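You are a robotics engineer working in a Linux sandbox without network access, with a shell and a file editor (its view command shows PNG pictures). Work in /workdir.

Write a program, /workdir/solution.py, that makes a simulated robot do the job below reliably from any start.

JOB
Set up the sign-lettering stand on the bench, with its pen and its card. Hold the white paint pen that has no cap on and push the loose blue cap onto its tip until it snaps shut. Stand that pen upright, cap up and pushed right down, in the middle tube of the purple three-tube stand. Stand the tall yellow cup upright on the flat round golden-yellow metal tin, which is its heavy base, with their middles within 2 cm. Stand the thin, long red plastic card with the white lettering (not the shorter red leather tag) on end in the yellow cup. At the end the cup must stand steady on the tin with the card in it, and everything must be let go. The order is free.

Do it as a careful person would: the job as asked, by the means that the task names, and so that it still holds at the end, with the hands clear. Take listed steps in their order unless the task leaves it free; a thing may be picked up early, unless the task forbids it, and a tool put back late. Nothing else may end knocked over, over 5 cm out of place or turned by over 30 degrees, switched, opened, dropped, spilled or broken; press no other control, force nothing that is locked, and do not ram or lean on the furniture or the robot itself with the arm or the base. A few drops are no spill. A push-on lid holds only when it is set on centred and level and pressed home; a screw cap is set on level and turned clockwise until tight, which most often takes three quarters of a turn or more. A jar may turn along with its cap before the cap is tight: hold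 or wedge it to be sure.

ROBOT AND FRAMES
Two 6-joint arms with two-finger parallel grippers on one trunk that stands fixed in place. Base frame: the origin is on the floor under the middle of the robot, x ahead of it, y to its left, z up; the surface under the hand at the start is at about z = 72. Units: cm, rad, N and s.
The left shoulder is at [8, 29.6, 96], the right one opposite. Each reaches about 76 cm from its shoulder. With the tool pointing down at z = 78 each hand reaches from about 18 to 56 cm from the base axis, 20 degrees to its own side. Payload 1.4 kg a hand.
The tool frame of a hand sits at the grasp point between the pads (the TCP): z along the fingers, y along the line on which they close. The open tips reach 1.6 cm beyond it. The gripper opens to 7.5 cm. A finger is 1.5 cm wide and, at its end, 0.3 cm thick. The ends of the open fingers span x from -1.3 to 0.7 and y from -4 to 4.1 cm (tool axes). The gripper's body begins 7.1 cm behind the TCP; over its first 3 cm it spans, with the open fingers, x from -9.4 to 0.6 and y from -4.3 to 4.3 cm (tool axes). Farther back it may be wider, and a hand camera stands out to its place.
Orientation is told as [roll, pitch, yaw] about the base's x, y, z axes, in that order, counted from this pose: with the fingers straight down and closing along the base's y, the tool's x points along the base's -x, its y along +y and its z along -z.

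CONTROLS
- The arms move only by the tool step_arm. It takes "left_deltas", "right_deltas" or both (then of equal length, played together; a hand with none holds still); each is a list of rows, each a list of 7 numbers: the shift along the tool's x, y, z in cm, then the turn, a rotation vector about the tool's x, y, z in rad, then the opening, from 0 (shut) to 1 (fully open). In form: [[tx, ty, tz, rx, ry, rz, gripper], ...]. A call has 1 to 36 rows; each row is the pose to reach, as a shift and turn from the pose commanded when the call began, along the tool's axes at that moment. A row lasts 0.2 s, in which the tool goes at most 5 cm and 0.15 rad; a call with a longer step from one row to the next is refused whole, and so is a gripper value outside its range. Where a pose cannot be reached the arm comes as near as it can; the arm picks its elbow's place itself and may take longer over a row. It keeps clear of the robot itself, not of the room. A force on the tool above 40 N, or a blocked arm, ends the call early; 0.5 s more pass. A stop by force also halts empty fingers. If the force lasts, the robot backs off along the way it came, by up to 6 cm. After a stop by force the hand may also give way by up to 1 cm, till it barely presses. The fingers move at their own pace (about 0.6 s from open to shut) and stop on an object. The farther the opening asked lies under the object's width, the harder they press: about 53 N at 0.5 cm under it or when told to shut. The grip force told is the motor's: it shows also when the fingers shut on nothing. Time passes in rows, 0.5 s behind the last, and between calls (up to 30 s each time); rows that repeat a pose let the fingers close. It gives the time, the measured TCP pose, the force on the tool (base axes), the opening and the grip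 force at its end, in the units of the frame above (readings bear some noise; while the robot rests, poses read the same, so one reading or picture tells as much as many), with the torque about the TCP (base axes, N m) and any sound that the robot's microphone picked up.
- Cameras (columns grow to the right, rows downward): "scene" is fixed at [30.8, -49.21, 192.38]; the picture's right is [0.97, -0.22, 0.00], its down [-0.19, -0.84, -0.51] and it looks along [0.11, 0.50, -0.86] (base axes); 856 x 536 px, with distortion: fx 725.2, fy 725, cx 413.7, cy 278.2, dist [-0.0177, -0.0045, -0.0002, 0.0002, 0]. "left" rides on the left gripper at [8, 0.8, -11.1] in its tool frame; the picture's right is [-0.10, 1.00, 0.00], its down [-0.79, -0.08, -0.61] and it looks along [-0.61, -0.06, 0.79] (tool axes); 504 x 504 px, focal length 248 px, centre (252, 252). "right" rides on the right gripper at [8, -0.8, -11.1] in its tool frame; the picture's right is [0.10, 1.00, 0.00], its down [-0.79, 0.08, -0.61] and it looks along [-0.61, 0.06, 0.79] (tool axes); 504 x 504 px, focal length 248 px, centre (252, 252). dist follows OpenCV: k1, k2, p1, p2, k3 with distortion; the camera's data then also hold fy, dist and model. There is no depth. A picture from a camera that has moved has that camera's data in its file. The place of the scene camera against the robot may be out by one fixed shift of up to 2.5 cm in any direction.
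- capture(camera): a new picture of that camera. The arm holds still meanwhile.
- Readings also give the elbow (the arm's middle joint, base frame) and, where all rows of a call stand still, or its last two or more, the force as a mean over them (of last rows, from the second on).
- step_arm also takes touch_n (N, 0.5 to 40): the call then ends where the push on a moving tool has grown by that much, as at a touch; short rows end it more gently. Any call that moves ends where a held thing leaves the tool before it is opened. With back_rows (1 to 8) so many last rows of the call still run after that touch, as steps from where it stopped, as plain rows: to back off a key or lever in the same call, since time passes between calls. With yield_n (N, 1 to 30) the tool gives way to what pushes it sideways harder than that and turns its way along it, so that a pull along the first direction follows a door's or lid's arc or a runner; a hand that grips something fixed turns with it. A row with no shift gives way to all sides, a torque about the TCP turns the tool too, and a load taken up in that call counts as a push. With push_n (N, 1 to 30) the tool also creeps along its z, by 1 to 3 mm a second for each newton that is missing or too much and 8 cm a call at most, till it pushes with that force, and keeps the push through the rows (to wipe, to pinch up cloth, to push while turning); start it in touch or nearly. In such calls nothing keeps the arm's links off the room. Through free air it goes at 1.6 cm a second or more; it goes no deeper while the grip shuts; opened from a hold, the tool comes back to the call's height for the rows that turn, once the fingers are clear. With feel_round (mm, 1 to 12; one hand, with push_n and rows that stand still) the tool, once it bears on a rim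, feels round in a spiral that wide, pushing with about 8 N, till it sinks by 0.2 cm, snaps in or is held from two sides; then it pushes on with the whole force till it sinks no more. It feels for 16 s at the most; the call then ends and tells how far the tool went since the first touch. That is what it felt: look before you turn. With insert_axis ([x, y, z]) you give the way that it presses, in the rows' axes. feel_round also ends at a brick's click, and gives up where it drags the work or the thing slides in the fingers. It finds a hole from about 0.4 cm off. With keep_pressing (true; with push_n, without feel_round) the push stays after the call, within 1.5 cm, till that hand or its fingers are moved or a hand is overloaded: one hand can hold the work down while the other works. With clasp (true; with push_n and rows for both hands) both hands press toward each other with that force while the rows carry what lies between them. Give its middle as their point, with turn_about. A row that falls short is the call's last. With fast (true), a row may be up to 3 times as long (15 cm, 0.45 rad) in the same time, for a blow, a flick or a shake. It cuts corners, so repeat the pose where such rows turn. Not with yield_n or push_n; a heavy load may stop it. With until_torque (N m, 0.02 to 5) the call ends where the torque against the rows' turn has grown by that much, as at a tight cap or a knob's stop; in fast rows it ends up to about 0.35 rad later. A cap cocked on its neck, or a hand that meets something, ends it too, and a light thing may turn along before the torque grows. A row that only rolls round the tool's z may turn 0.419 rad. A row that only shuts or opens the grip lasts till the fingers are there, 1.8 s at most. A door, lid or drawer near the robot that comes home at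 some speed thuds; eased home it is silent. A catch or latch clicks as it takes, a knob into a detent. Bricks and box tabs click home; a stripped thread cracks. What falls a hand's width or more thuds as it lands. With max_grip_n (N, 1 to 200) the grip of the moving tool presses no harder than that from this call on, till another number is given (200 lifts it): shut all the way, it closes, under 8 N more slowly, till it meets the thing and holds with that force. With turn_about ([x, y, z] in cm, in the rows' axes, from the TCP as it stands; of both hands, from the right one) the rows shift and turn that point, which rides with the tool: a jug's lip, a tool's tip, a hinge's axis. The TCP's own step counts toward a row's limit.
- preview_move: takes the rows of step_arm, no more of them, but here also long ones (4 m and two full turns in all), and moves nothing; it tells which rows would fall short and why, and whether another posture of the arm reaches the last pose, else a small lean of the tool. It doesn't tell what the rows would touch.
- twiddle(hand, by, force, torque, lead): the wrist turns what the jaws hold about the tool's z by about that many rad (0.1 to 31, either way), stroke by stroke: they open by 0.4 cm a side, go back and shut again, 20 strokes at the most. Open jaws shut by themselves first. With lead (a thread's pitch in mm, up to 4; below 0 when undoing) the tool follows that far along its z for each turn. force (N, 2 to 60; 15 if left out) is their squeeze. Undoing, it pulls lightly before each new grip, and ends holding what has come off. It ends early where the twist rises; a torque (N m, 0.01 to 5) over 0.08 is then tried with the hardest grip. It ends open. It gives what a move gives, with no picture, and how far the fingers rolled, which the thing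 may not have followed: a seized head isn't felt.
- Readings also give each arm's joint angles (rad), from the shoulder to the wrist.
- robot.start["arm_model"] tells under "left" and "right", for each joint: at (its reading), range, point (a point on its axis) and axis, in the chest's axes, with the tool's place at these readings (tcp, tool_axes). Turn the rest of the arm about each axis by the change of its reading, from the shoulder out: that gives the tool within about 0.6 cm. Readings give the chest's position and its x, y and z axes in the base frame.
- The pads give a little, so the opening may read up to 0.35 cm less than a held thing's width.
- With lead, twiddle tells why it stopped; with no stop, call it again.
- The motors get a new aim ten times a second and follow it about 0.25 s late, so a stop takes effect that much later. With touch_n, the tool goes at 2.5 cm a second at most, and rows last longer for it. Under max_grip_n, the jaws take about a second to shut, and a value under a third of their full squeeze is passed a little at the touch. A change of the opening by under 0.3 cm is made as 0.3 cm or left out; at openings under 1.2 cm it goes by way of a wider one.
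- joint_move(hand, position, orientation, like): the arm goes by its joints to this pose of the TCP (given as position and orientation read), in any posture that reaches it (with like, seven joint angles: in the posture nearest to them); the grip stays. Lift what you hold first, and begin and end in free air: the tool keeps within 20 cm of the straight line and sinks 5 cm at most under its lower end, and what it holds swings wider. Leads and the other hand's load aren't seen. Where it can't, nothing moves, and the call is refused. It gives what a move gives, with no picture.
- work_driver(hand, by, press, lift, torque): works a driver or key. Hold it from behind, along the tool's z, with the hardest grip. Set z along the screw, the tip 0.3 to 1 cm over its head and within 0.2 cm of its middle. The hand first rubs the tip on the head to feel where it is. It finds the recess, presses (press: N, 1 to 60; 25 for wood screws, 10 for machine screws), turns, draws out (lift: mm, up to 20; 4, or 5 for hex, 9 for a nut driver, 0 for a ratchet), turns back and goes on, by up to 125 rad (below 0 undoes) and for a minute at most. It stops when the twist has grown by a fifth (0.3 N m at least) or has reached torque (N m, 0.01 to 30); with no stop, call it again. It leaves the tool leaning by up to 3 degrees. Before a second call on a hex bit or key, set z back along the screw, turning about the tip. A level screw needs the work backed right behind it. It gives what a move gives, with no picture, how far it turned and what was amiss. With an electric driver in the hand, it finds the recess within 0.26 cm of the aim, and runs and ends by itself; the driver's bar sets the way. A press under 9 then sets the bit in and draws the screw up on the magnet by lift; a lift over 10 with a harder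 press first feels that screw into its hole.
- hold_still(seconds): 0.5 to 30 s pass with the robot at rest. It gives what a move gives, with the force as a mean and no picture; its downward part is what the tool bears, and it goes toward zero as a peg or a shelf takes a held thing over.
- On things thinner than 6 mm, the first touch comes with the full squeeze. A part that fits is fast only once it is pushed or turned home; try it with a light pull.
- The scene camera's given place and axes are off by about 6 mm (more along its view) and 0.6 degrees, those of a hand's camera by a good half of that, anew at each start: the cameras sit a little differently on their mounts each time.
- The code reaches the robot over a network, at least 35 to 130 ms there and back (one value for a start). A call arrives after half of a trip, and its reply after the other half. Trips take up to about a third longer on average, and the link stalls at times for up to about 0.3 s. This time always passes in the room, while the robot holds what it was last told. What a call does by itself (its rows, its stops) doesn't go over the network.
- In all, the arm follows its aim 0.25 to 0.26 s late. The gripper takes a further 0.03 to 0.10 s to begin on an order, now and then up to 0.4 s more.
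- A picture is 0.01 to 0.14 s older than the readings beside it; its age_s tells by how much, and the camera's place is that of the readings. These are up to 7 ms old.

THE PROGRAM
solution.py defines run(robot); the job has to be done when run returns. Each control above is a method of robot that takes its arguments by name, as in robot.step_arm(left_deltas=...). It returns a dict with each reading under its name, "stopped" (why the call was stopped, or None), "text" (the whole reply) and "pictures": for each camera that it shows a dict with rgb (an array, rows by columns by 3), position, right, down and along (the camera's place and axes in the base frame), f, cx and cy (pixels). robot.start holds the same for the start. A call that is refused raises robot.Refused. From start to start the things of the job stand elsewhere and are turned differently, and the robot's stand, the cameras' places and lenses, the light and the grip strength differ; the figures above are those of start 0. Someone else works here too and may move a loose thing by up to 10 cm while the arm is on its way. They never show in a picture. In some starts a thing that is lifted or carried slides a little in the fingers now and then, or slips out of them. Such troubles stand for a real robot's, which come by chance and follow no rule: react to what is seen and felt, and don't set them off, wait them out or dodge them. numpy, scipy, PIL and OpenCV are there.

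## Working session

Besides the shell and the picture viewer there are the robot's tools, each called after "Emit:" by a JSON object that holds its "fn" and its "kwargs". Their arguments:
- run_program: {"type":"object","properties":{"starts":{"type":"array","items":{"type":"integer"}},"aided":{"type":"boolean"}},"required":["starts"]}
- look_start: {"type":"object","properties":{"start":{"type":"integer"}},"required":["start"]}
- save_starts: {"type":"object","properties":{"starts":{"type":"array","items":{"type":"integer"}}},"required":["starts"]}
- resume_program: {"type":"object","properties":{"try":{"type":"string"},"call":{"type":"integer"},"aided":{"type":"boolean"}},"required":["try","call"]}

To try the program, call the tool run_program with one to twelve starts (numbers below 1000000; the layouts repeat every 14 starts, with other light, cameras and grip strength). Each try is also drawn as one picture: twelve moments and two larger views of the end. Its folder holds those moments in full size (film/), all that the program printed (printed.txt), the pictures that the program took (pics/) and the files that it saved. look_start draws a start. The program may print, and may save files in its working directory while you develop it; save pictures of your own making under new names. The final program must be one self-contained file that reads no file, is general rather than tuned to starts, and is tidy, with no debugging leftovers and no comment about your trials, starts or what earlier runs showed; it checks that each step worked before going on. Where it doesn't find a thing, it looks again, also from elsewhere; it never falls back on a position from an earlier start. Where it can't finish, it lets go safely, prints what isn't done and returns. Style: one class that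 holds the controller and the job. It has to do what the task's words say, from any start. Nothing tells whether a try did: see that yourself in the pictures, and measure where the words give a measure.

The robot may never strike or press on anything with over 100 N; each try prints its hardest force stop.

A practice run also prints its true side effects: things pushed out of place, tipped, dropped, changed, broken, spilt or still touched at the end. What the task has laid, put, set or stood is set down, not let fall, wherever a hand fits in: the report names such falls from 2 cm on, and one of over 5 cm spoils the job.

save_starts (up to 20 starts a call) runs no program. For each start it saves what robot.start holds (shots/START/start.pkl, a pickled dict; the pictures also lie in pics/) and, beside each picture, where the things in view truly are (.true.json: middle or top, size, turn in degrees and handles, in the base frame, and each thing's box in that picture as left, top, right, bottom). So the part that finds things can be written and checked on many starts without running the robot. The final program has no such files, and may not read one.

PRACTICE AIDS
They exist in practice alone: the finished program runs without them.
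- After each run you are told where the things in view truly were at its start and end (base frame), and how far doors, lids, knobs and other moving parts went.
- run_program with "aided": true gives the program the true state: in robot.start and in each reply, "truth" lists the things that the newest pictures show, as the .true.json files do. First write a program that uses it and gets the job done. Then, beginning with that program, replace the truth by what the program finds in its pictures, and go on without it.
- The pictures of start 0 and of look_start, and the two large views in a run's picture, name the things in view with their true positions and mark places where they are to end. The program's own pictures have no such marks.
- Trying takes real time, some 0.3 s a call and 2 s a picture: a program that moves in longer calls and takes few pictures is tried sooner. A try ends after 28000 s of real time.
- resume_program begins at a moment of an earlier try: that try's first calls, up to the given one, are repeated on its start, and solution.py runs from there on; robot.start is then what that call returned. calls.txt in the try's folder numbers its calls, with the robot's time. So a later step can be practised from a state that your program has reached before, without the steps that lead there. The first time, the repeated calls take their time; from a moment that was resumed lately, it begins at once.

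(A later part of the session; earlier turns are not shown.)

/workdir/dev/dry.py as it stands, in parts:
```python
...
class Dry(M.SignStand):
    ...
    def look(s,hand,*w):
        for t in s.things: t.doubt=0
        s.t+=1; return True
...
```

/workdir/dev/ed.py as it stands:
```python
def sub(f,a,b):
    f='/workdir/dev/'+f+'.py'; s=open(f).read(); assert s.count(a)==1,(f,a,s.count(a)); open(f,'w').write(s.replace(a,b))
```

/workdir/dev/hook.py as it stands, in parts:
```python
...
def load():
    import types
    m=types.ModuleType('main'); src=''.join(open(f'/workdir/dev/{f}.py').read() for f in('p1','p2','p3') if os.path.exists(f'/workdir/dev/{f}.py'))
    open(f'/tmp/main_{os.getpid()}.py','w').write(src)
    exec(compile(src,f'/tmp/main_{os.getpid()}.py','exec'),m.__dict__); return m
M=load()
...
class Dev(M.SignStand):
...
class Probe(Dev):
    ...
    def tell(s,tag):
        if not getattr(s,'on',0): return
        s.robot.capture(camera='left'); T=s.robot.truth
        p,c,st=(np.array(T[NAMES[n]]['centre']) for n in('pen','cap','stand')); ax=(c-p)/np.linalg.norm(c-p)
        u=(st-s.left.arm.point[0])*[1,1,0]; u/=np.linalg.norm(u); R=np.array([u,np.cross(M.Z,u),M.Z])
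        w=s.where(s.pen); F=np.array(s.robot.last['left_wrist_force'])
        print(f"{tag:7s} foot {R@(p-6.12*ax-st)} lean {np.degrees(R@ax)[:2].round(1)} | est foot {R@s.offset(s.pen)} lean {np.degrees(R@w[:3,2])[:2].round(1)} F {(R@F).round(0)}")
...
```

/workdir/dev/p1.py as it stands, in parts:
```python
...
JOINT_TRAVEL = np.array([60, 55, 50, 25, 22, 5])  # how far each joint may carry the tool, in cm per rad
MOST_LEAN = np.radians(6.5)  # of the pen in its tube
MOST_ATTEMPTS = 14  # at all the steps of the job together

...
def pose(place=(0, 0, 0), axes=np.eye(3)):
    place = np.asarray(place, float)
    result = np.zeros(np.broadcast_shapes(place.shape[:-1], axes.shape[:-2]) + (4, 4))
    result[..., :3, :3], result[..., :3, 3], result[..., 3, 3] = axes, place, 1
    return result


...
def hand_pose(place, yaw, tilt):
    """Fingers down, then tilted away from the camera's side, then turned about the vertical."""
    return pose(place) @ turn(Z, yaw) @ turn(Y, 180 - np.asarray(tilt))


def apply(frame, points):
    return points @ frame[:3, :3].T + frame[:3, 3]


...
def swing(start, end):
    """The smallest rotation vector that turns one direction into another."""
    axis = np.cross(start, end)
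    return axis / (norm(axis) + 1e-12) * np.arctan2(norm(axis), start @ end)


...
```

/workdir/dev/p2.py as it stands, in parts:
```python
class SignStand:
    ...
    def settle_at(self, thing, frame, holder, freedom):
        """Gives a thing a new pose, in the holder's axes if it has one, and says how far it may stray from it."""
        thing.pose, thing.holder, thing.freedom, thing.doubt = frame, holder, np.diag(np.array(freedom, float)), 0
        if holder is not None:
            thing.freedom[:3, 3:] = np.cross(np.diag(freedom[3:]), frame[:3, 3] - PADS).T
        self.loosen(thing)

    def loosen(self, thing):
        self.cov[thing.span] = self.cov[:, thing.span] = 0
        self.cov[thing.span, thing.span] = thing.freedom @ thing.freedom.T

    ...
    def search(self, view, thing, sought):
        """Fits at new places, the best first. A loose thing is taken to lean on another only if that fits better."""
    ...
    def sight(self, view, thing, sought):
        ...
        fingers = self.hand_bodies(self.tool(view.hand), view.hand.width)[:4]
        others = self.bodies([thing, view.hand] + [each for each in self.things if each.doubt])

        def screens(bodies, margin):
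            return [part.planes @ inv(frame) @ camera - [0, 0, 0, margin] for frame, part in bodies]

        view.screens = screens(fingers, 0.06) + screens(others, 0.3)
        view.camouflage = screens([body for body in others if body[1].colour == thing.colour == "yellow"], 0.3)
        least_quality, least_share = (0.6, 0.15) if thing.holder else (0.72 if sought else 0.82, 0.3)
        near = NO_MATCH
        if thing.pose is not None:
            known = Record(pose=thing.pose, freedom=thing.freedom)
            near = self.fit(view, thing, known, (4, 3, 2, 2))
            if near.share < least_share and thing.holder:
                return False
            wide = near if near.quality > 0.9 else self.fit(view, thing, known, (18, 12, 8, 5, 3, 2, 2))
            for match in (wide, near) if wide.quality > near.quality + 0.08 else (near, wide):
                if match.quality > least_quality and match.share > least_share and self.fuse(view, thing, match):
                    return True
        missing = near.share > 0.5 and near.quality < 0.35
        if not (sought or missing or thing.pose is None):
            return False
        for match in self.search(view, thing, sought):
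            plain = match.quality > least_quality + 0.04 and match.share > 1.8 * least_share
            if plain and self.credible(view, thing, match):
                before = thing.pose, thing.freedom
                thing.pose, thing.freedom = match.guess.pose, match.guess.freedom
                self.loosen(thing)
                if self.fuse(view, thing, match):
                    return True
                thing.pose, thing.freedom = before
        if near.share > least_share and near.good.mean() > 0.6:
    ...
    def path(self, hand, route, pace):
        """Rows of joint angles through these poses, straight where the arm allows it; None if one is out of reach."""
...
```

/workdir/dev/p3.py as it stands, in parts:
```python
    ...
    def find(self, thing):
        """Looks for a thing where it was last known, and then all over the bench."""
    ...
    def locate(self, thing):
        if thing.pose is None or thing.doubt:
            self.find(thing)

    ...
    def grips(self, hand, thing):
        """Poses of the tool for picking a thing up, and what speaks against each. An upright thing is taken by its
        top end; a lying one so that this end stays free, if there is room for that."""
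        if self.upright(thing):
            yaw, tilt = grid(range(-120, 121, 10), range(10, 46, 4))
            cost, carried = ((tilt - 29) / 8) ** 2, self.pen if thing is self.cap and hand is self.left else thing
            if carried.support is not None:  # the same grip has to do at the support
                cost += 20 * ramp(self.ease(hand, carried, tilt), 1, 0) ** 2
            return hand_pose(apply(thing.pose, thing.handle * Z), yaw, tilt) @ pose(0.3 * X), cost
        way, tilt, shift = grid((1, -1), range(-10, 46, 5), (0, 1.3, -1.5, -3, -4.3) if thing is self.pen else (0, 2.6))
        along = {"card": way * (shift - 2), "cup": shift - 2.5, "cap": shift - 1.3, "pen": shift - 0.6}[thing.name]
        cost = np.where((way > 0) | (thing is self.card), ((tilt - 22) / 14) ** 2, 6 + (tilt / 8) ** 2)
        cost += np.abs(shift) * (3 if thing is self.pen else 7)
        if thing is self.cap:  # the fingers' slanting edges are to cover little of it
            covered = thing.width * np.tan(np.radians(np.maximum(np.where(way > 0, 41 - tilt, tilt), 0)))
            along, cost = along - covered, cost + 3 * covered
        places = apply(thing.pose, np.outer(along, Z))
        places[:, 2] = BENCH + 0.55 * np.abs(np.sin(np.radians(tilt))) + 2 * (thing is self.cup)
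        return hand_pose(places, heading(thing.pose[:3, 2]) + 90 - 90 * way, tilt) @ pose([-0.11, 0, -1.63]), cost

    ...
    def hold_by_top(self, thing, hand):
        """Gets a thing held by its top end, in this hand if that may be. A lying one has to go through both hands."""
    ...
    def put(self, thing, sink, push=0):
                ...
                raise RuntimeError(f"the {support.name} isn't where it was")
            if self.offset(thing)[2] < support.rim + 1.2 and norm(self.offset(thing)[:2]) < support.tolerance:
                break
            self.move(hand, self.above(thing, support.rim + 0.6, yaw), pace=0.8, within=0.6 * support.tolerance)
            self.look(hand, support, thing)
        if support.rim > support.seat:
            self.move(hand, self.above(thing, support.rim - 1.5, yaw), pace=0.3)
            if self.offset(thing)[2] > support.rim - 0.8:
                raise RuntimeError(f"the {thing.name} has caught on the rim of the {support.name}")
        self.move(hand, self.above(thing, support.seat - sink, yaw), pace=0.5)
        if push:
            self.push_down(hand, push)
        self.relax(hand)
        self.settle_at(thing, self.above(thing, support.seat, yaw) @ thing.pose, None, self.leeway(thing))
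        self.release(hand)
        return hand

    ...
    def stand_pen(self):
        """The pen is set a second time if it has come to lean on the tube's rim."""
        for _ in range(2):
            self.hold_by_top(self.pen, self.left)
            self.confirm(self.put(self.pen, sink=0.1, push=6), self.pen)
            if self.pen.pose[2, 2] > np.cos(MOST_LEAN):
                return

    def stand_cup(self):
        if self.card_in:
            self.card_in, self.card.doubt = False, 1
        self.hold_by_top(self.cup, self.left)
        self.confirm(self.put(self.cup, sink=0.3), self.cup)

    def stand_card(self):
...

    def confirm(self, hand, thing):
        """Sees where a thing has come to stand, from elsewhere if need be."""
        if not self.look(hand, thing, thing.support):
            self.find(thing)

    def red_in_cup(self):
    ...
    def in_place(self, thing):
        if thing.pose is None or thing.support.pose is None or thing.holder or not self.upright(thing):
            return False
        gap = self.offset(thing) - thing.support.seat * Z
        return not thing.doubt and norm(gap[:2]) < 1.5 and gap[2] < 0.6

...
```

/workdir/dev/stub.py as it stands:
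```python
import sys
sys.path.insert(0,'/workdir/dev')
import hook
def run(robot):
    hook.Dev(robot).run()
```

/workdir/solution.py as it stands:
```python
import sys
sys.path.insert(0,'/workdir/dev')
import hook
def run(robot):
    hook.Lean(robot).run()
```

```bash
cd /workdir; awk -F'[][]' '$2>=130 && $2<=197' runs/029_start4002/log.txt | grep "look\|FAIL" | sed 's/| tin[^|]*//; s/| cup[^|]*//; s/| card[^|]*//' | cut -c1-150; echo; awk -F'[][]' '$2>=133 && $2<=190' runs/029_start4011/log.txt | grep "look\|FAIL" | sed 's/| tin[^|]*//; s/| cup[^|]*//; s/| card[^|]*//' | cut -c1-150; head -c 2500 runs/029_start4002/printed.txt
```

```text
[131] look l ['pen', 'stand'] True 0.1s stand q1.00 s0.7 m1[ 0.49 -0.24 0.02] | pen q0.76 s0.7 m3[ 0.31 -0.21 0.05]
[135] look l ['pen'] True 0.1s stand q1.00 s0.8 m1[ 0.48 -0.23 0.02] | pen q0.76 s0.7 m0[ 0.31 -0.22 0.06]
[139] look l ['pen'] True 0.1s stand q1.00 s0.8 m2[ 0.48 -0.24 0.02] | pen q0.76 s0.7 m1[ 0.3 -0.21 0.08]
[142] look l ['pen'] True 0.1s stand q1.00 s0.7 m1[ 0.48 -0.24 0.02] | pen q0.76 s0.7 m1[ 0.29 -0.21 0.08]
[149] look l ['pen'] True 0.1s stand q1.00 s0.7 m3[ 0.67 -0.33 0.01] | pen q0.71 s0.6 m1[ 0.22 -0.19 0.18]
[151] look l ['stand', 'pen'] True 0.1s stand q1.00 s0.5 m3[ 0.66 -0.34 0.02] | pen q0.65 s0.7 m0[ 0.22 -0.21 0.28]
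[157] look l ['stand', 'pen'] True 0.1s stand q1.00 s0.6 m4[ 0.65 -0.34 0.02] | pen q0.63 s0.7 m0[ 0.21 -0.17 0.31]
[159] FAIL put pen the pen has caught on the rim of the stand
[159] FAIL stand_pen the pen has caught on the rim of the stand
[165] look l ['stand', 'pen'] True 0.1s stand q1.00 s0.5 m5[ 0.65 -0.34 0.02] | pen q0.64 s0.7 m1[ 0.07 -0.3  0.34]
[174] look l ['stand', 'pen'] True 0.1s stand q1.00 s0.6 m6[ 0.65 -0.34 0.02] | pen q0.63 s0.7 m1[ 0.08 -0.3  0.31]
[176] FAIL put pen the pen has caught on the rim of the stand
[176] FAIL stand_pen the pen has caught on the rim of the stand
[182] look l ['stand', 'pen'] True 0.1s stand q1.00 s0.7 m5[ 0.52 -0.33 0.02] | pen q0.95 s0.7 m13[0.31 0.04 0.4 ]
[189] look l ['stand', 'pen'] True 0.1s stand q1.00 s0.8 m5[ 0.5 -0.33 0.02] | pen q0.65 s0.7 m2[ 0.37 -0.  0.31]
[195] look l ['stand', 'pen'] True 0.1s stand q0.99 s0.8 m5[ 0.49 -0.32 0.02] | pen q0.63 s0.7 m1[ 0.28 -0.01 0.28]
[197] FAIL put pen the pen has caught on the rim of the stand
[197] FAIL stand_pen the pen has caught on the rim of the stand

[134] look l ['pen', 'stand'] True 0.1s stand q0.94 s0.6 m5[ 0.23 -0.06 0.02] | pen q0.74 s0.7 m3[ 0.05 -0.07 0.04]
[138] look l ['pen'] True 0.1s stand q0.99 s0.6 m1[ 0.25 -0.08 0.02] | pen q0.73 s0.7 m2[ 0.03 -0.05 0.16]
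[143] look l ['pen'] True 0.1s stand q1.00 s0.5 m2[ 0.25 -0.08 0.02] | pen q0.73 s0.7 m0[ 0.03 -0.05 0.15]
[151] look l ['pen'] True 0.1s stand q1.00 s0.5 m2[ 0.23 -0.08 0.02] | pen q0.74 s0.7 m1[ 0.04 -0.05 0.12]
[158] look l ['pen'] True 0.1s stand? q0.36 s0.5 m-1 | pen q0.68 s0.6 m0[-0.  0.1  0.28]
[160] look l ['stand', 'pen'] False 0.3s stand? q1.00 s0.3 m-1 | pen q0.66 s0.8 m0[0.01 0.14 0.24]
[161] look r ['stand'] False 0.0s tin q1.00 s1.0 m1[ 0.26 -0.11 0.02]
[161] FAIL put pen the stand isn't where it was
[161] FAIL stand_pen the stand isn't where it was
[167] look r ['stand'] True 0.1s stand q0.98 s1.0 m31[0.28 0.03 0.02] | pen q0.82 s0.8 m2[ 0.14 0.29 -0.07]
[171] look l ['stand', 'pen'] False 0.3s stand? q1.00 s0.3 m-1 | pen q0.68 s0.8 m2[ 0.02 -0.03 0.14]
[172] look r ['stand'] False 0.1s tin q0.96 s1.0 m1[ 0.25 -0.12 0.02] | pen q1.07 s0.5 m4[ 0.07 -0.16 0.16]
[172] FAIL put pen the stand isn't where it was
[172] FAIL stand_pen the stand isn't where it was
[178] look r ['stand'] True 0.1s stand q0.99 s1.0 m1[ 0.22 -0.  0.02] | pen q0.96 s0.8 m1[ 0.16 0.17 -0.01]
[182] look l ['stand', 'pen'] False 0.3s stand? q1.00 s0.3 m-1 | pen q0.65 s0.8 m1[-0.07 -0.24 0.07]
[183] look r ['stand'] False 0.1s tin q1.00 s1.0 m1[ 0.25 -0.11 0.02] | pen q0.97 s0.6 m3[ 0.07 -0.29 0.16]
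[183] FAIL put pen the stand isn't where it was
[183] FAIL stand_pen the stand isn't where it was
[190] look l ['pen'] True 0.1s stand? q1.00 s0.1 m-1 | pen q0.91 s0.8 m2[ 0.11 -0.12 0.33]
move    foot [-0.05 -0.13  3.08] lean [0. 0.] | est foot [0.09 0.07 3.04] lean [-0.2 -0.2] F [ 4. -0.  1.]
move    foot [-0.15 -0.17  0.98] lean [0. 0.] | est foot [-0.08  0.15  0.9 ] lean [ 0.1 -0.1] F [ 1. -0.  2.]
move    foot [-0.15 -0.17 -1.42] lean [0. 0.] | est foot [-0.09 -0.1  -1.5 ] lean [-0.1  0.1] F [-0.  1.  2.]
move    foot [ 0.33 -0.25 -1.43] lean [-9.5  0.6] | est foot [ 0.25 -0.07 -1.48] lean [-9.1  0.1] F [ 5.  0. -0.]
relax   foot [ 0.33 -0.25 -1.43] lean [-9.5  0.6] | est foot [ 0.32  0.03 -1.52] lean [-9.2  0. ] F [1. 0. 0.]
grip    foot [ 0.25 -0.05 -1.44] lean [-9.1 -0.3] | est foot [ 0.   0.  -1.6] lean [-0.  0.] F [ 2.  0. -0.]
move    foot [ 0.25 -0.05 -1.44] lean [-9.1 -0.3] | est foot [ 0.   0.  -1.6] lean [-0.  0.] F [ 3.  2. -0.]
grip    foot [ 0.25 -0.05 -1.44] lean [-9.1 -0.3] | est foot [-0.1  -0.1  -1.43] lean [-7.5 -0.3] F [ 3. -0. -1.]
move    foot [ 0.25 -0.05 -1.44] lean [-9.1 -0.3] | est foot [-0.07 -0.1  -1.42] lean [-7.5 -0.3] F [-4. -1.  1.]
move    foot [ 0.25 -0.05 -1.44] lean [-9.1 -0.3] | est foot [-0.09 -0.1  -1.4 ] lean [-7.6 -0.3] F [-6. -0. -0.]
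move    foot [ 0.25 -0.05 -1.44] lean [-9.1 -0.3] | est foot [-0.11 -0.11 -1.4 ] lean [-7.5 -0.3] F [-3.  0.  0.]
grip    foot [ 0.34 -0.01 -1.44] lean [-9.1 -0.3] | est foot [-0.11 -0.11 -1.4 ] lean [-7.5 -0.3] F [-4.  1.  0.]
move    foot [ 0.15 -0.09 -0.46] lean [-8.1  0.1] | est foot [-0.37 -0.1  -0.39] lean [-7.  -0.4] F [-2.  1. -3.]
move    foot [0.65 0.04 2.68] lean [-1.4  0.6] | est foot [-0.1   0.04  2.99] lean [0.3 0.1] F [-14.   0.  -2.]
move    foot [0.75 0.08 2.39] lean [-2.4  0.2] | est foot [ 0.09 -0.06  2.65] lean [-0.9  0.1] F [ 4. -1.  7.]
stand_pen: the pen has caught on the rim of the stand
relax   foot [0.75 0.08 2.39] lean [-2.4  0.2] | est foot [ 0.12 -0.01  2.74] lean [-1.   0.1] F [-0.  1. -1.]
move    foot [0.62 0.14 5.19] lean [-2.4  0.2] | est foot [-0.11 -0.02  5.49] lean [-0.6  0.1] F [-10.   0.  -3.]
move    foot [0.71 0.19 2.58] lean [-2.  -0.8] | est foot [-0.07 -0.14  2.89] lean [0.2 0.1] F [-6. -1. -1.]
move    foot [0.81 0.23 2.39] lean [-2.9 -1.2] | est foot [0.19 0.11 2.61] lean [-1.1  0.1] F [ 2. -0.  8.]
stand_pen: the pen has caught on the rim of the stand
relax   foot [0.81 0.23 2.39] lean [-2.9 -1.2] | est foot [0.2  0.09 2.72] lean [-1.3  0. ] F [ 1. -0.  2.]
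move    foot [0.82 0.23 5.49] lean [-3.  -1.2] | est foot [0.21 0.04 5.74] lean [-1.3  0.1] F [-7. -0. -2.]
move    foot [ 0.36 -0.08  2.58] lean [-0.4  1. ] | est f
```

```bash
cd /workdir; python3 - <<'E'
import glob,re,collections
for sup,th in(('stand','pen'),('tin','cup'),('cup','card')):
    rows=[]
    for f in sorted(glob.glob('runs/02[1-3]_*/log.txt')+glob.glob('runs/02[58]_*/log.txt')):
        L=[l for l in open(f) if f"['{sup}', '{th}']" in l or f"['{sup}'] " in l and 'look' in l and sup!='cup']
        o=[]
        for l in L[:3]:
            m=re.search(sup+r'(\??) q([\d.]+) s([\d.]+)',l); t=re.search(r'[|s] '+th+r'(\??) q([\d.]+)',l)
            o.append((l.split()[2]+(f'{m[1]}{m[3][1:] if m[3]<"1" else "1"}' if m else '-'))+('' if t and not t[1] or 'r'==l.split()[2] and sup!='cup' else '!'))
        if o: rows.append('/'.join(o))
    print(sup,collections.Counter(rows).most_common())
E
grep -h "look l \['stand', 'pen'\]" runs/02[1258]_*/log.txt | grep -o "pen?* q[0-9.]*" | sort | uniq -c | tr '\n' ' '
```

```text
stand [('l.4/l.5', 9), ('l.4/l.4', 6), ('l.5/l.5', 6), ('l.5/l.5/l.5', 4), ('l.4/l.4/l.4', 3), ('l.5/l.6/l.6', 2), ('l.4/l.5/l.4', 1), ('l.5/l.6', 1), ('l.5/l.4', 1), ('l.5/l.5/l.6', 1), ('l.6/l.6', 1), ('l.3/l?.3/l.3', 1), ('l.4/l.4/l.5', 1)]
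tin [('l.7/l.7', 27), ('l.6/l.7', 2), ('r.7/r.7', 1)]
cup [('r.5/r.5', 27), ('l.5/r.5/r.5', 1), ('l.5/l.5', 1), ('r.4/r.5', 1)]
      1 pen q0.63       2 pen q0.64       2 pen q0.65       4 pen q0.67       9 pen q0.68      19 pen q0.69      25 pen q0.70       6 pen q0.71       1 pen q0.72 
```

```bash
cd /workdir; cat > /tmp/e.py <<'E'
import sys; sys.path.insert(0,'/workdir/dev')
from ed import sub
sub('p1','''MOST_LEAN = np.radians(6.5)  # of the pen in its tube
''','')
sub('p3','''        """The pen is set a second time if it has come to lean on the tube's rim."""
        for _ in range(2):
            self.hold_by_top(self.pen, self.left)
            self.confirm(self.put(self.pen, sink=0.1, push=6), self.pen)
            if self.pen.pose[2, 2] > np.cos(MOST_LEAN):
                return
''','''        self.stand_up(self.pen, sink=0.1, push=6)
''')
sub('p3','''        self.hold_by_top(self.cup, self.left)
        self.confirm(self.put(self.cup, sink=0.3), self.cup)
''','''        self.stand_up(self.cup, sink=0.3)
''')
sub('p3','''    def confirm(self, hand, thing):
        """Sees where a thing has come to stand, from elsewhere if need be."""
        if not self.look(hand, thing, thing.support):
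            self.find(thing)
''','''    def stand_up(self, thing, sink, push=0):
        """Stands a thing on its support, unless it proves to be there, and sees where it has come to stand."""
        if thing.holder is None:
            self.locate(thing)
        if not self.in_place(thing):
            self.hold_by_top(thing, self.left)
            hand = self.put(thing, sink, push)
            if not self.look(hand, thing, thing.support):
                self.find(thing)
''')
sub('p3','''                raise RuntimeError(f"the {thing.name} has caught on the rim''','''                self.loosen(thing)
                self.loosen(support)
                support.doubt = 1
                raise RuntimeError(f"the {thing.name} has caught on the rim''')
sub('p3','''            return hand_pose(apply(thing.pose, thing.handle * Z), yaw, tilt) @ pose(0.3 * X), cost
''','''            handle = pose(apply(thing.pose, thing.handle * Z), rot(swing(Z, thing.pose[:3, 2])))
            return handle @ hand_pose(np.zeros(3), yaw, tilt) @ pose(0.3 * X), cost
''')
sub('p2','''        least_quality, least_share = (0.6, 0.15) if thing.holder else (0.72 if sought else 0.82, 0.3)
''','''        least_quality = 0.6 if thing.holder else 0.72 if sought else 0.82
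        least_share = 0.15 if thing.holder or sought and thing is self.stand else 0.3
''')
sub('p2','match.share > 1.8 * least_share','match.share > (0.27 if thing.holder else 0.54)')
E
python3 /tmp/e.py; cat >> dev/hook.py <<'E'

class Miss(Probe):
    """practice only: aims beside the tube the first time; on far stands grips with the greatest tilt"""
    def ease(s,hand,thing,tilts=M.TILTS):
        e=Dev.ease(s,hand,thing,tilts)
        return e*(np.asarray(tilts)>40) if thing is s.pen and s.stand.pose[0,3]>57 else e
    def move(s,hand,goal,pace=1.5,within=None):
        if getattr(s,'on',0) and pace==0.3 and not getattr(s,'missed',0):
            s.missed=1; goal=M.pose([0.7,-0.4,0] if s.stand.pose[1,3]<12 else [-0.5,0.7,0])@goal
            Dev.move(s,hand,M.pose(2.1*M.Z)@goal,0.8,0.1)
        Dev.move(s,hand,goal,pace,within)
        if pace in(0.3,): s.tell('move')
    def relax(s,*a): Dev.relax(s,*a)
    def grip(s,*a): Dev.grip(s,*a)
E
export OMP_NUM_THREADS=1 OPENBLAS_NUM_THREADS=1; python3 dev/dry.py 'range(14)' | sed 's/cpu[0-9]*//' | diff - /tmp/dry_before.txt | grep '^<' | tr '\n' ';'; sed 's/hook.Dev/hook.Miss/' dev/stub.py > solution.py
```

```text
< 0/0  ok t285  p1 l1 []  ;< 1/0  ok t268  p1 l1 []  ;< 2/0  ok t280  p1 l1 []  ;< 3/0  ok t285  p1 l1 []  ;< 4/0  ok t281  p1 l1 []  ;< 5/0  ok t280  p1 l1 []  ;< 6/0  ok t278  p1 l1 []  ;< 7/0  ok t277  p1 l1 []  ;< 8/0  ok t278  p1 l1 []  ;< 9/0  ok t287  p1 l1 []  ;< 10/0  ok t282  p1 l1 []  ;< 11/0  ok t282  p1 l1 []  ;< 12/0  ok t282  p1 l1 []  ;< 13/0  ok t279  p1 l1 []  ;
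```

Emit:
{"fn": "run_program", "kwargs": {"starts": [4002,4011,4010,4003], "aided": true}}

```text
start 4002: the program ran to its end; ended at 246 s after 154 calls; force stops 0; side effects: none; picture: runs/030_start4002/film.png
truly, at the start (base frame, cm): paint pen middle [50.1, -9.9, 72.8], turned 91.0 degrees; paint pen stand middle well top [54.0, 10.0, 72.8], turned 0.0 degrees; pen cup middle [50.1, 34.8, 76.5], turned -50.0 degrees; wax tin middle [48.3, 0.3, 73.0], turned -102.0 degrees; colour swatch middle [39.8, 11.7, 72.2], turned 170.0 degrees; pen tub top [50.1, 34.8, 72.4], turned -50.0 degrees; wheeled stand middle [10.5, 299.0, 33.7], turned 0.0 degrees; paint pen cap middle [48.0, -28.0, 74.0], turned 0.0 degrees; badge front middle [61.2, -48.5, 72.3], turned -88.0 degrees; paint pen stand middle [54.0, 10.0, 74.4], turned 0.0 degrees; badge back middle [61.2, -40.0, 72.3], turned -88.0 degrees; leather key tag middle [63.0, -58.0, 72.2], turned -88.0 degrees; ball bearing middle [60.5, -28.5, 72.3], turned -92.0 degrees; badge front middle [68.0, -47.0, 72.3], turned -95.0 degrees; printed vase middle [65.1, 27.1, 76.5], turned 20.0 degrees; badge back middle [68.0, -39.0, 72.3], turned -95.0 degrees
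truly, at the end (base frame, cm): paint pen middle [54.2, 9.8, 78.9], turned 65.0 degrees; paint pen stand middle well top [54.0, 10.0, 72.8], turned 0.0 degrees; pen cup middle [50.1, 34.8, 76.5], turned -50.0 degrees; wax tin middle [48.3, 0.3, 73.0], turned -102.0 degrees; colour swatch middle [39.8, 11.7, 72.2], turned 170.0 degrees; pen tub top [50.1, 34.8, 72.4], turned -50.0 degrees; wheeled stand middle [10.5, 299.0, 33.7], turned 0.0 degrees; paint pen cap middle [54.2, 9.8, 84.3], turned 65.0 degrees; paint pen stand middle [54.0, 10.0, 74.4], turned 0.0 degrees; ball bearing middle [60.5, -28.5, 72.3], turned -92.0 degrees; idler wheel middle [61.2, -20.0, 72.9], turned -88.0 degrees; printed vase middle [65.1, 27.1, 76.5], turned 20.0 degrees; game turret middle [54.0, 50.0, 74.8], turned -95.0 degrees; badge back middle [61.2, -40.0, 72.3], turned -88.0 degrees; ball bearing middle [64.5, -30.0, 72.3], turned -88.0 degrees; printed vase middle [65.2, 38.0, 76.5], turned 0.0 degrees
truly, parts that move: insert press power switch turns from 0 (shut) to 24 (open) degrees: -0 at the start, -0 to -0 on the way, -0 at the end; bench scale tare button slides from 0 (shut) to 3 (open) mm: -0 at the start, -0 to -0 on the way, -0 at the end
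move    foot [ 1.48 -0.14  2.38] lean [-1.  -0.4] | est foot [ 1.64 -0.08  2.33] lean [-1.8 -0.1] F [3. 0. 6.]
stand_pen: the pen has caught on the rim of the stand
move    foot [ 0.13 -0.04  0.88] lean [ 0.4 -1. ] | est foot [-0.03  0.08  1.04] lean [-0.1 -0.1] F [ 1. -0.  2.]
push    foot [ 0.22 -0.   -1.62] lean [ 0.4 -1. ] | est foot [ 0.    0.17 -1.6 ] lean [-0.2 -0.1] F [ 5.  1. 10.]
end     foot [ 0.26 -0.11 -1.62] lean [0. 0.] | est foot [-0.09  0.06 -1.57] lean [ 1.9 -0.5] F [ 6. -0.  0.]
The sign-lettering stand is set up.

start 4011: the program ran to its end; ended at 251 s after 161 calls; force stops 0; side effects: none; picture: runs/030_start4011/film.png
truly, at the start (base frame, cm): paint pen middle [55.1, -9.9, 72.8], turned 91.0 degrees; paint pen stand middle well top [59.0, 10.0, 72.8], turned 0.0 degrees; pen cup middle [60.0, 28.0, 76.5], turned 74.0 degrees; wax tin middle [48.8, -1.7, 73.0], turned 16.0 degrees; colour swatch middle [56.9, 19.0, 72.2], turned 158.0 degrees; pen tub top [60.0, 28.0, 72.4], turned 74.0 degrees; wheeled stand middle [15.5, 299.0, 33.7], turned 0.0 degrees; paint pen cap middle [53.0, -28.0, 74.0], turned 0.0 degrees; badge front middle [66.2, -48.5, 72.3], turned -88.0 degrees; badge back middle [66.2, -40.0, 72.3], turned -88.0 degrees; paint pen stand middle [59.0, 10.0, 74.4], turned 0.0 degrees; leather key tag middle [68.0, -58.0, 72.2], turned -88.0 degrees; ball bearing middle [65.5, -28.5, 72.3], turned -92.0 degrees; badge front middle [73.0, -47.0, 72.3], turned -95.0 degrees; leather key tag middle [73.0, -57.5, 72.2], turned -95.0 degrees; printed vase middle [70.1, 27.1, 76.5], turned 20.0 degrees
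truly, at the end (base frame, cm): paint pen middle [59.0, 10.0, 78.9], turned 110.0 degrees; paint pen stand middle well top [59.0, 10.0, 72.8], turned 0.0 degrees; pen cup middle [60.0, 28.0, 76.5], turned 74.0 degrees; wax tin middle [48.8, -1.7, 73.0], turned 16.0 degrees; colour swatch middle [56.9, 19.0, 72.2], turned 158.0 degrees; pen tub top [60.0, 28.0, 72.4], turned 74.0 degrees; wheeled stand middle [15.5, 299.0, 33.7], turned 0.0 degrees; paint pen cap middle [59.0, 10.0, 84.3], turned -32.0 degrees; paint pen stand middle [59.0, 10.0, 74.4], turned 0.0 degrees; ball bearing middle [65.5, -28.5, 72.3], turned -92.0 degrees; idler wheel middle [66.2, -20.0, 72.9], turned -88.0 degrees; printed vase middle [70.1, 27.1, 76.5], turned 20.0 degrees; badge back middle [66.2, -40.0, 72.3], turned -88.0 degrees; printed vase middle [70.2, 38.0, 76.5], turned 0.0 degrees; ball bearing middle [69.5, -30.0, 72.3], turned -88.0 degrees; brass insert middle [65.5, -5.5, 72.6], turned -92.0 degrees
truly, parts that move: bench scale tare button slides from 0 (shut) to 3 (open) mm: -0 at the start, -0 to -0 on the way, -0 at the end; insert press power switch turns from 0 (shut) to 24 (open) degrees: -0 at the start, -0 to -0 on the way, -0 at the end
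move    foot [1.74 0.01 2.48] lean [-2.  -0.8] | est foot [ 1.91 -0.19  2.28] lean [-2.1 -0.1] F [ 2. -0.  4.]
stand_pen: the pen has caught on the rim of the stand
move    foot [-0.09 -0.04  1.08] lean [0. 0.] | est foot [-0.08  0.1   1.09] lean [ 0.  -0.1] F [0. 0. 1.]
push    foot [ 0.11  0.04 -1.62] lean [-1.  -0.4] | est foot [-0.17  0.16 -1.84] lean [ 0.1 -0.3] F [-5. -1.  6.]
end     foot [ 0.    0.   -1.62] lean [0. 0.] | est foot [-0.32  0.09 -1.46] lean [ 1.3 -0.3] F [ 5. -1. -1.]
The sign-lettering stand is set up.

start 4010: the program ran to its end; ended at 179 s after 116 calls; force stops 0; side effects: none; picture: runs/030_start4010/film.png
truly, at the start (base frame, cm): paint pen middle [55.1, -4.9, 72.8], turned 91.0 degrees; paint pen stand middle well top [59.0, 15.0, 72.8], turned 0.0 degrees; pen cup middle [58.6, 28.3, 76.5], turned -162.0 degrees; wax tin middle [53.0, 4.6, 73.0], turned -16.0 degrees; colour swatch middle [45.5, 21.5, 72.2], turned -70.0 degrees; pen tub top [58.6, 28.3, 72.4], turned -162.0 degrees; paint pen cap middle [53.0, -23.0, 74.0], turned 0.0 degrees; paint pen stand middle [59.0, 15.0, 74.4], turned 0.0 degrees; badge front middle [66.2, -43.5, 72.3], turned -88.0 degrees; badge back middle [66.2, -35.0, 72.3], turned -88.0 degrees; leather key tag middle [68.0, -53.0, 72.2], turned -88.0 degrees; printed vase middle [70.1, 32.1, 76.5], turned 20.0 degrees; game turret middle [59.0, 55.0, 74.8], turned -95.0 degrees; printed vase middle [70.2, 43.0, 76.5], turned 0.0 degrees; paint pot cap middle [72.5, 17.5, 77.2], turned -92.0 degrees; badge front middle [73.0, -42.0, 72.3], turned -95.0 degrees
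truly, at the end (base frame, cm): paint pen middle [58.6, 15.1, 78.9], turned 112.0 degrees; paint pen stand middle well top [58.7, 15.2, 72.8], turned 0.0 degrees; pen cup middle [58.6, 28.3, 76.5], turned -162.0 degrees; wax tin middle [53.0, 4.6, 73.0], turned -16.0 degrees; colour swatch middle [45.5, 21.5, 72.2], turned -70.0 degrees; pen tub top [58.6, 28.3, 72.4], turned -162.0 degrees; paint pen cap middle [58.6, 15.1, 84.3], turned -1.0 degrees; paint pen stand middle [58.7, 15.2, 74.4], turned 0.0 degrees; ball bearing middle [65.5, -23.5, 72.3], turned -92.0 degrees; idler wheel middle [66.2, -15.0, 72.9], turned -88.0 degrees; badge back middle [66.2, -35.0, 72.3], turned -88.0 degrees; printed vase middle [70.1, 32.1, 76.5], turned 20.0 degrees; ball bearing middle [69.5, -25.0, 72.3], turned -88.0 degrees; game turret middle [59.0, 55.0, 74.8], turned -95.0 degrees; badge front middle [66.2, -43.5, 72.3], turned -88.0 degrees
truly, parts that move: bench scale tare button slides from 0 (shut) to 3 (open) mm: -0 at the start, -0 to -0 on the way, -0 at the end; insert press power switch turns from 0 (shut) to 24 (open) degrees: -0 at the start, -0 to -0 on the way, -0 at the end
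move    foot [-0.34  0.11  1.48] lean [0. 0.] | est foot [-0.37  0.51  1.24] lean [-0.6 -0.1] F [0. 0. 2.]
push    foot [-0.08 -0.13 -1.62] lean [1.  0.3] | est foot [-0.46  0.05 -2.02] lean [ 0.7 -0. ] F [-2.  1.  7.]
end     foot [-0.07 -0.12 -1.62] lean [0. 0.] | est foot [-0.41 -0.06 -1.47] lean [ 1.  -0.1] F [ 4.  0. -0.]
The sign-lettering stand is set up.

start 4003: the program ran to its end; ended at 214 s after 145 calls; force stops 0; side effects: none; picture: runs/030_start4003/film.png
truly, at the start (base frame, cm): paint pen middle [50.1, -4.9, 72.8], turned 91.0 degrees; paint pen stand middle well top [54.0, 15.0, 72.8], turned 0.0 degrees; pen cup middle [46.4, 32.9, 76.5], turned -83.0 degrees; wax tin middle [49.2, 5.7, 73.0], turned -5.0 degrees; colour swatch middle [35.1, 18.8, 72.2], turned -111.0 degrees; wheeled stand middle [10.5, 304.0, 33.7], turned 0.0 degrees; paint pen stand middle [54.0, 15.0, 74.4], turned 0.0 degrees; printed vase middle [65.1, 32.1, 76.5], turned 20.0 degrees; paint pen cap middle [48.0, -23.0, 74.0], turned 0.0 degrees; badge front middle [61.2, -43.5, 72.3], turned -88.0 degrees; badge back middle [61.2, -35.0, 72.3], turned -88.0 degrees; printed vase middle [65.2, 43.0, 76.5], turned 0.0 degrees; leather key tag middle [63.0, -53.0, 72.2], turned -88.0 degrees; paint pot cap middle [67.5, 17.5, 77.2], turned -92.0 degrees; game turret middle [54.0, 55.0, 74.8], turned -95.0 degrees; paint pot middle [67.5, 17.5, 74.7], turned -92.0 degrees
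truly, at the end (base frame, cm): paint pen middle [54.3, 14.9, 78.9], turned -111.0 degrees; paint pen stand middle well top [54.0, 15.0, 72.8], turned 0.0 degrees; pen cup middle [46.4, 32.9, 76.5], turned -83.0 degrees; wax tin middle [49.2, 5.7, 73.0], turned -5.0 degrees; colour swatch middle [35.1, 18.8, 72.2], turned -111.0 degrees; pen tub top [46.4, 32.9, 72.4], turned -83.0 degrees; wheeled stand middle [10.5, 304.0, 33.7], turned 0.0 degrees; paint pen cap middle [54.3, 14.9, 84.3], turned 15.0 degrees; paint pen stand middle [54.0, 15.0, 74.4], turned 0.0 degrees; ball bearing middle [60.5, -23.5, 72.3], turned -92.0 degrees; badge back middle [61.2, -35.0, 72.3], turned -88.0 degrees; printed vase middle [65.1, 32.1, 76.5], turned 20.0 degrees; idler wheel middle [61.2, -15.0, 72.9], turned -88.0 degrees; ball bearing middle [64.5, -25.0, 72.3], turned -88.0 degrees; paint pot cap middle [67.5, 17.5, 77.2], turned -92.0 degrees; printed mount middle [61.0, 6.5, 72.9], turned -88.0 degrees
move    foot [0.26 0.6  2.38] lean [-2.  -0.6] | est foot [0.42 0.43 2.44] lean [-2. -0.] F [4. 1. 8.]
stand_pen: the pen has caught on the rim of the stand
move    foot [0.   0.   0.68] lean [0. 0.] | est foot [-0.06  0.02  0.77] lean [-0.   0.2] F [1. 0. 1.]
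push    foot [ 0.22 -0.04 -1.62] lean [0. 0.] | est foot [ 0.01 -0.14 -1.63] lean [-0.   0.1] F [-1.  0.  7.]
end     foot [ 0.32 -0.01 -1.62] lean [0. 0.] | est foot [-0.02 -0.18 -1.51] lean [2.1 1.1] F [ 4. -1. -1.]
The sign-lettering stand is set up.
```

```bash
cd /workdir; awk '/\] cap_pen/{f=1} f' runs/030_start4011/log.txt | grep "look\|FAIL\|find" | sed 's/| tin[^|]*//; s/| cup[^|]*//; s/| card[^|]*//' | cut -c1-140; cat dev/p1.py dev/p2.py dev/p3.py > solution.py; mkdir -p bak/v25; cp dev/p[123].py bak/v25/; cp solution.py bak/sol_031.py; awk 'length>120' solution.py
```

```text
[100] look l ['stand', 'pen'] True 0.1s stand q1.00 s0.3 m4[-0.01 -0.37 0.02] | pen q0.72 s0.8 m8[ 0.15 -0.51 -0.2 ]
[107] look l ['stand', 'pen'] True 0.1s stand q1.00 s0.3 m4[-0.02 -0.36 0.02] | pen q0.71 s0.8 m4[ 0.12 -0.43 -0.06]
[115] look l ['stand', 'pen'] True 0.1s stand q1.00 s0.3 m2[-0.02 -0.36 0.02] | pen q0.71 s0.8 m4[ 0.17 -0.37 -0.11]
[122] look l ['stand', 'pen'] True 0.1s stand q1.00 s0.3 m2[-0.02 -0.36 0.02] | pen q0.71 s0.8 m3[ 0.1 -0.39 -0.09]
[127] FAIL put pen 0.1 6 the pen has caught on the rim of the stand
[127] FAIL stand_pen the pen has caught on the rim of the stand
[133] look r ['stand'] True 0.1s stand q1.00 s1.0 m0[-0.02 -0.27 0.01] | pen q0.73 s0.8 m1[-0.07 -0.24 -0.05]
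[133] find stand 
[137] look l ['stand', 'pen'] True 0.1s stand q1.00 s0.2 m2[-0.04 -0.28 0.02] | pen q0.74 s0.8 m1[ 0.08 -0.31 -0.07]
[145] look l ['stand', 'pen'] True 0.1s stand q1.00 s0.3 m1[-0.04 -0.28 0.02] | pen q0.71 s0.8 m1[ 0.01 -0.26 -0.01]
[149] look l ['stand', 'pen'] True 0.1s stand q1.00 s0.3 m1[-0.04 -0.28 0.02] | pen q0.72 s0.8 m1[ 0.03 -0.21 0. ]
[158] look l ['pen', 'stand'] True 0.1s stand q1.00 s0.5 m2[ 0.02 -0.37 0.02] | pen q0.75 s0.7 m0[-0.14 -0.25 0.18]
```

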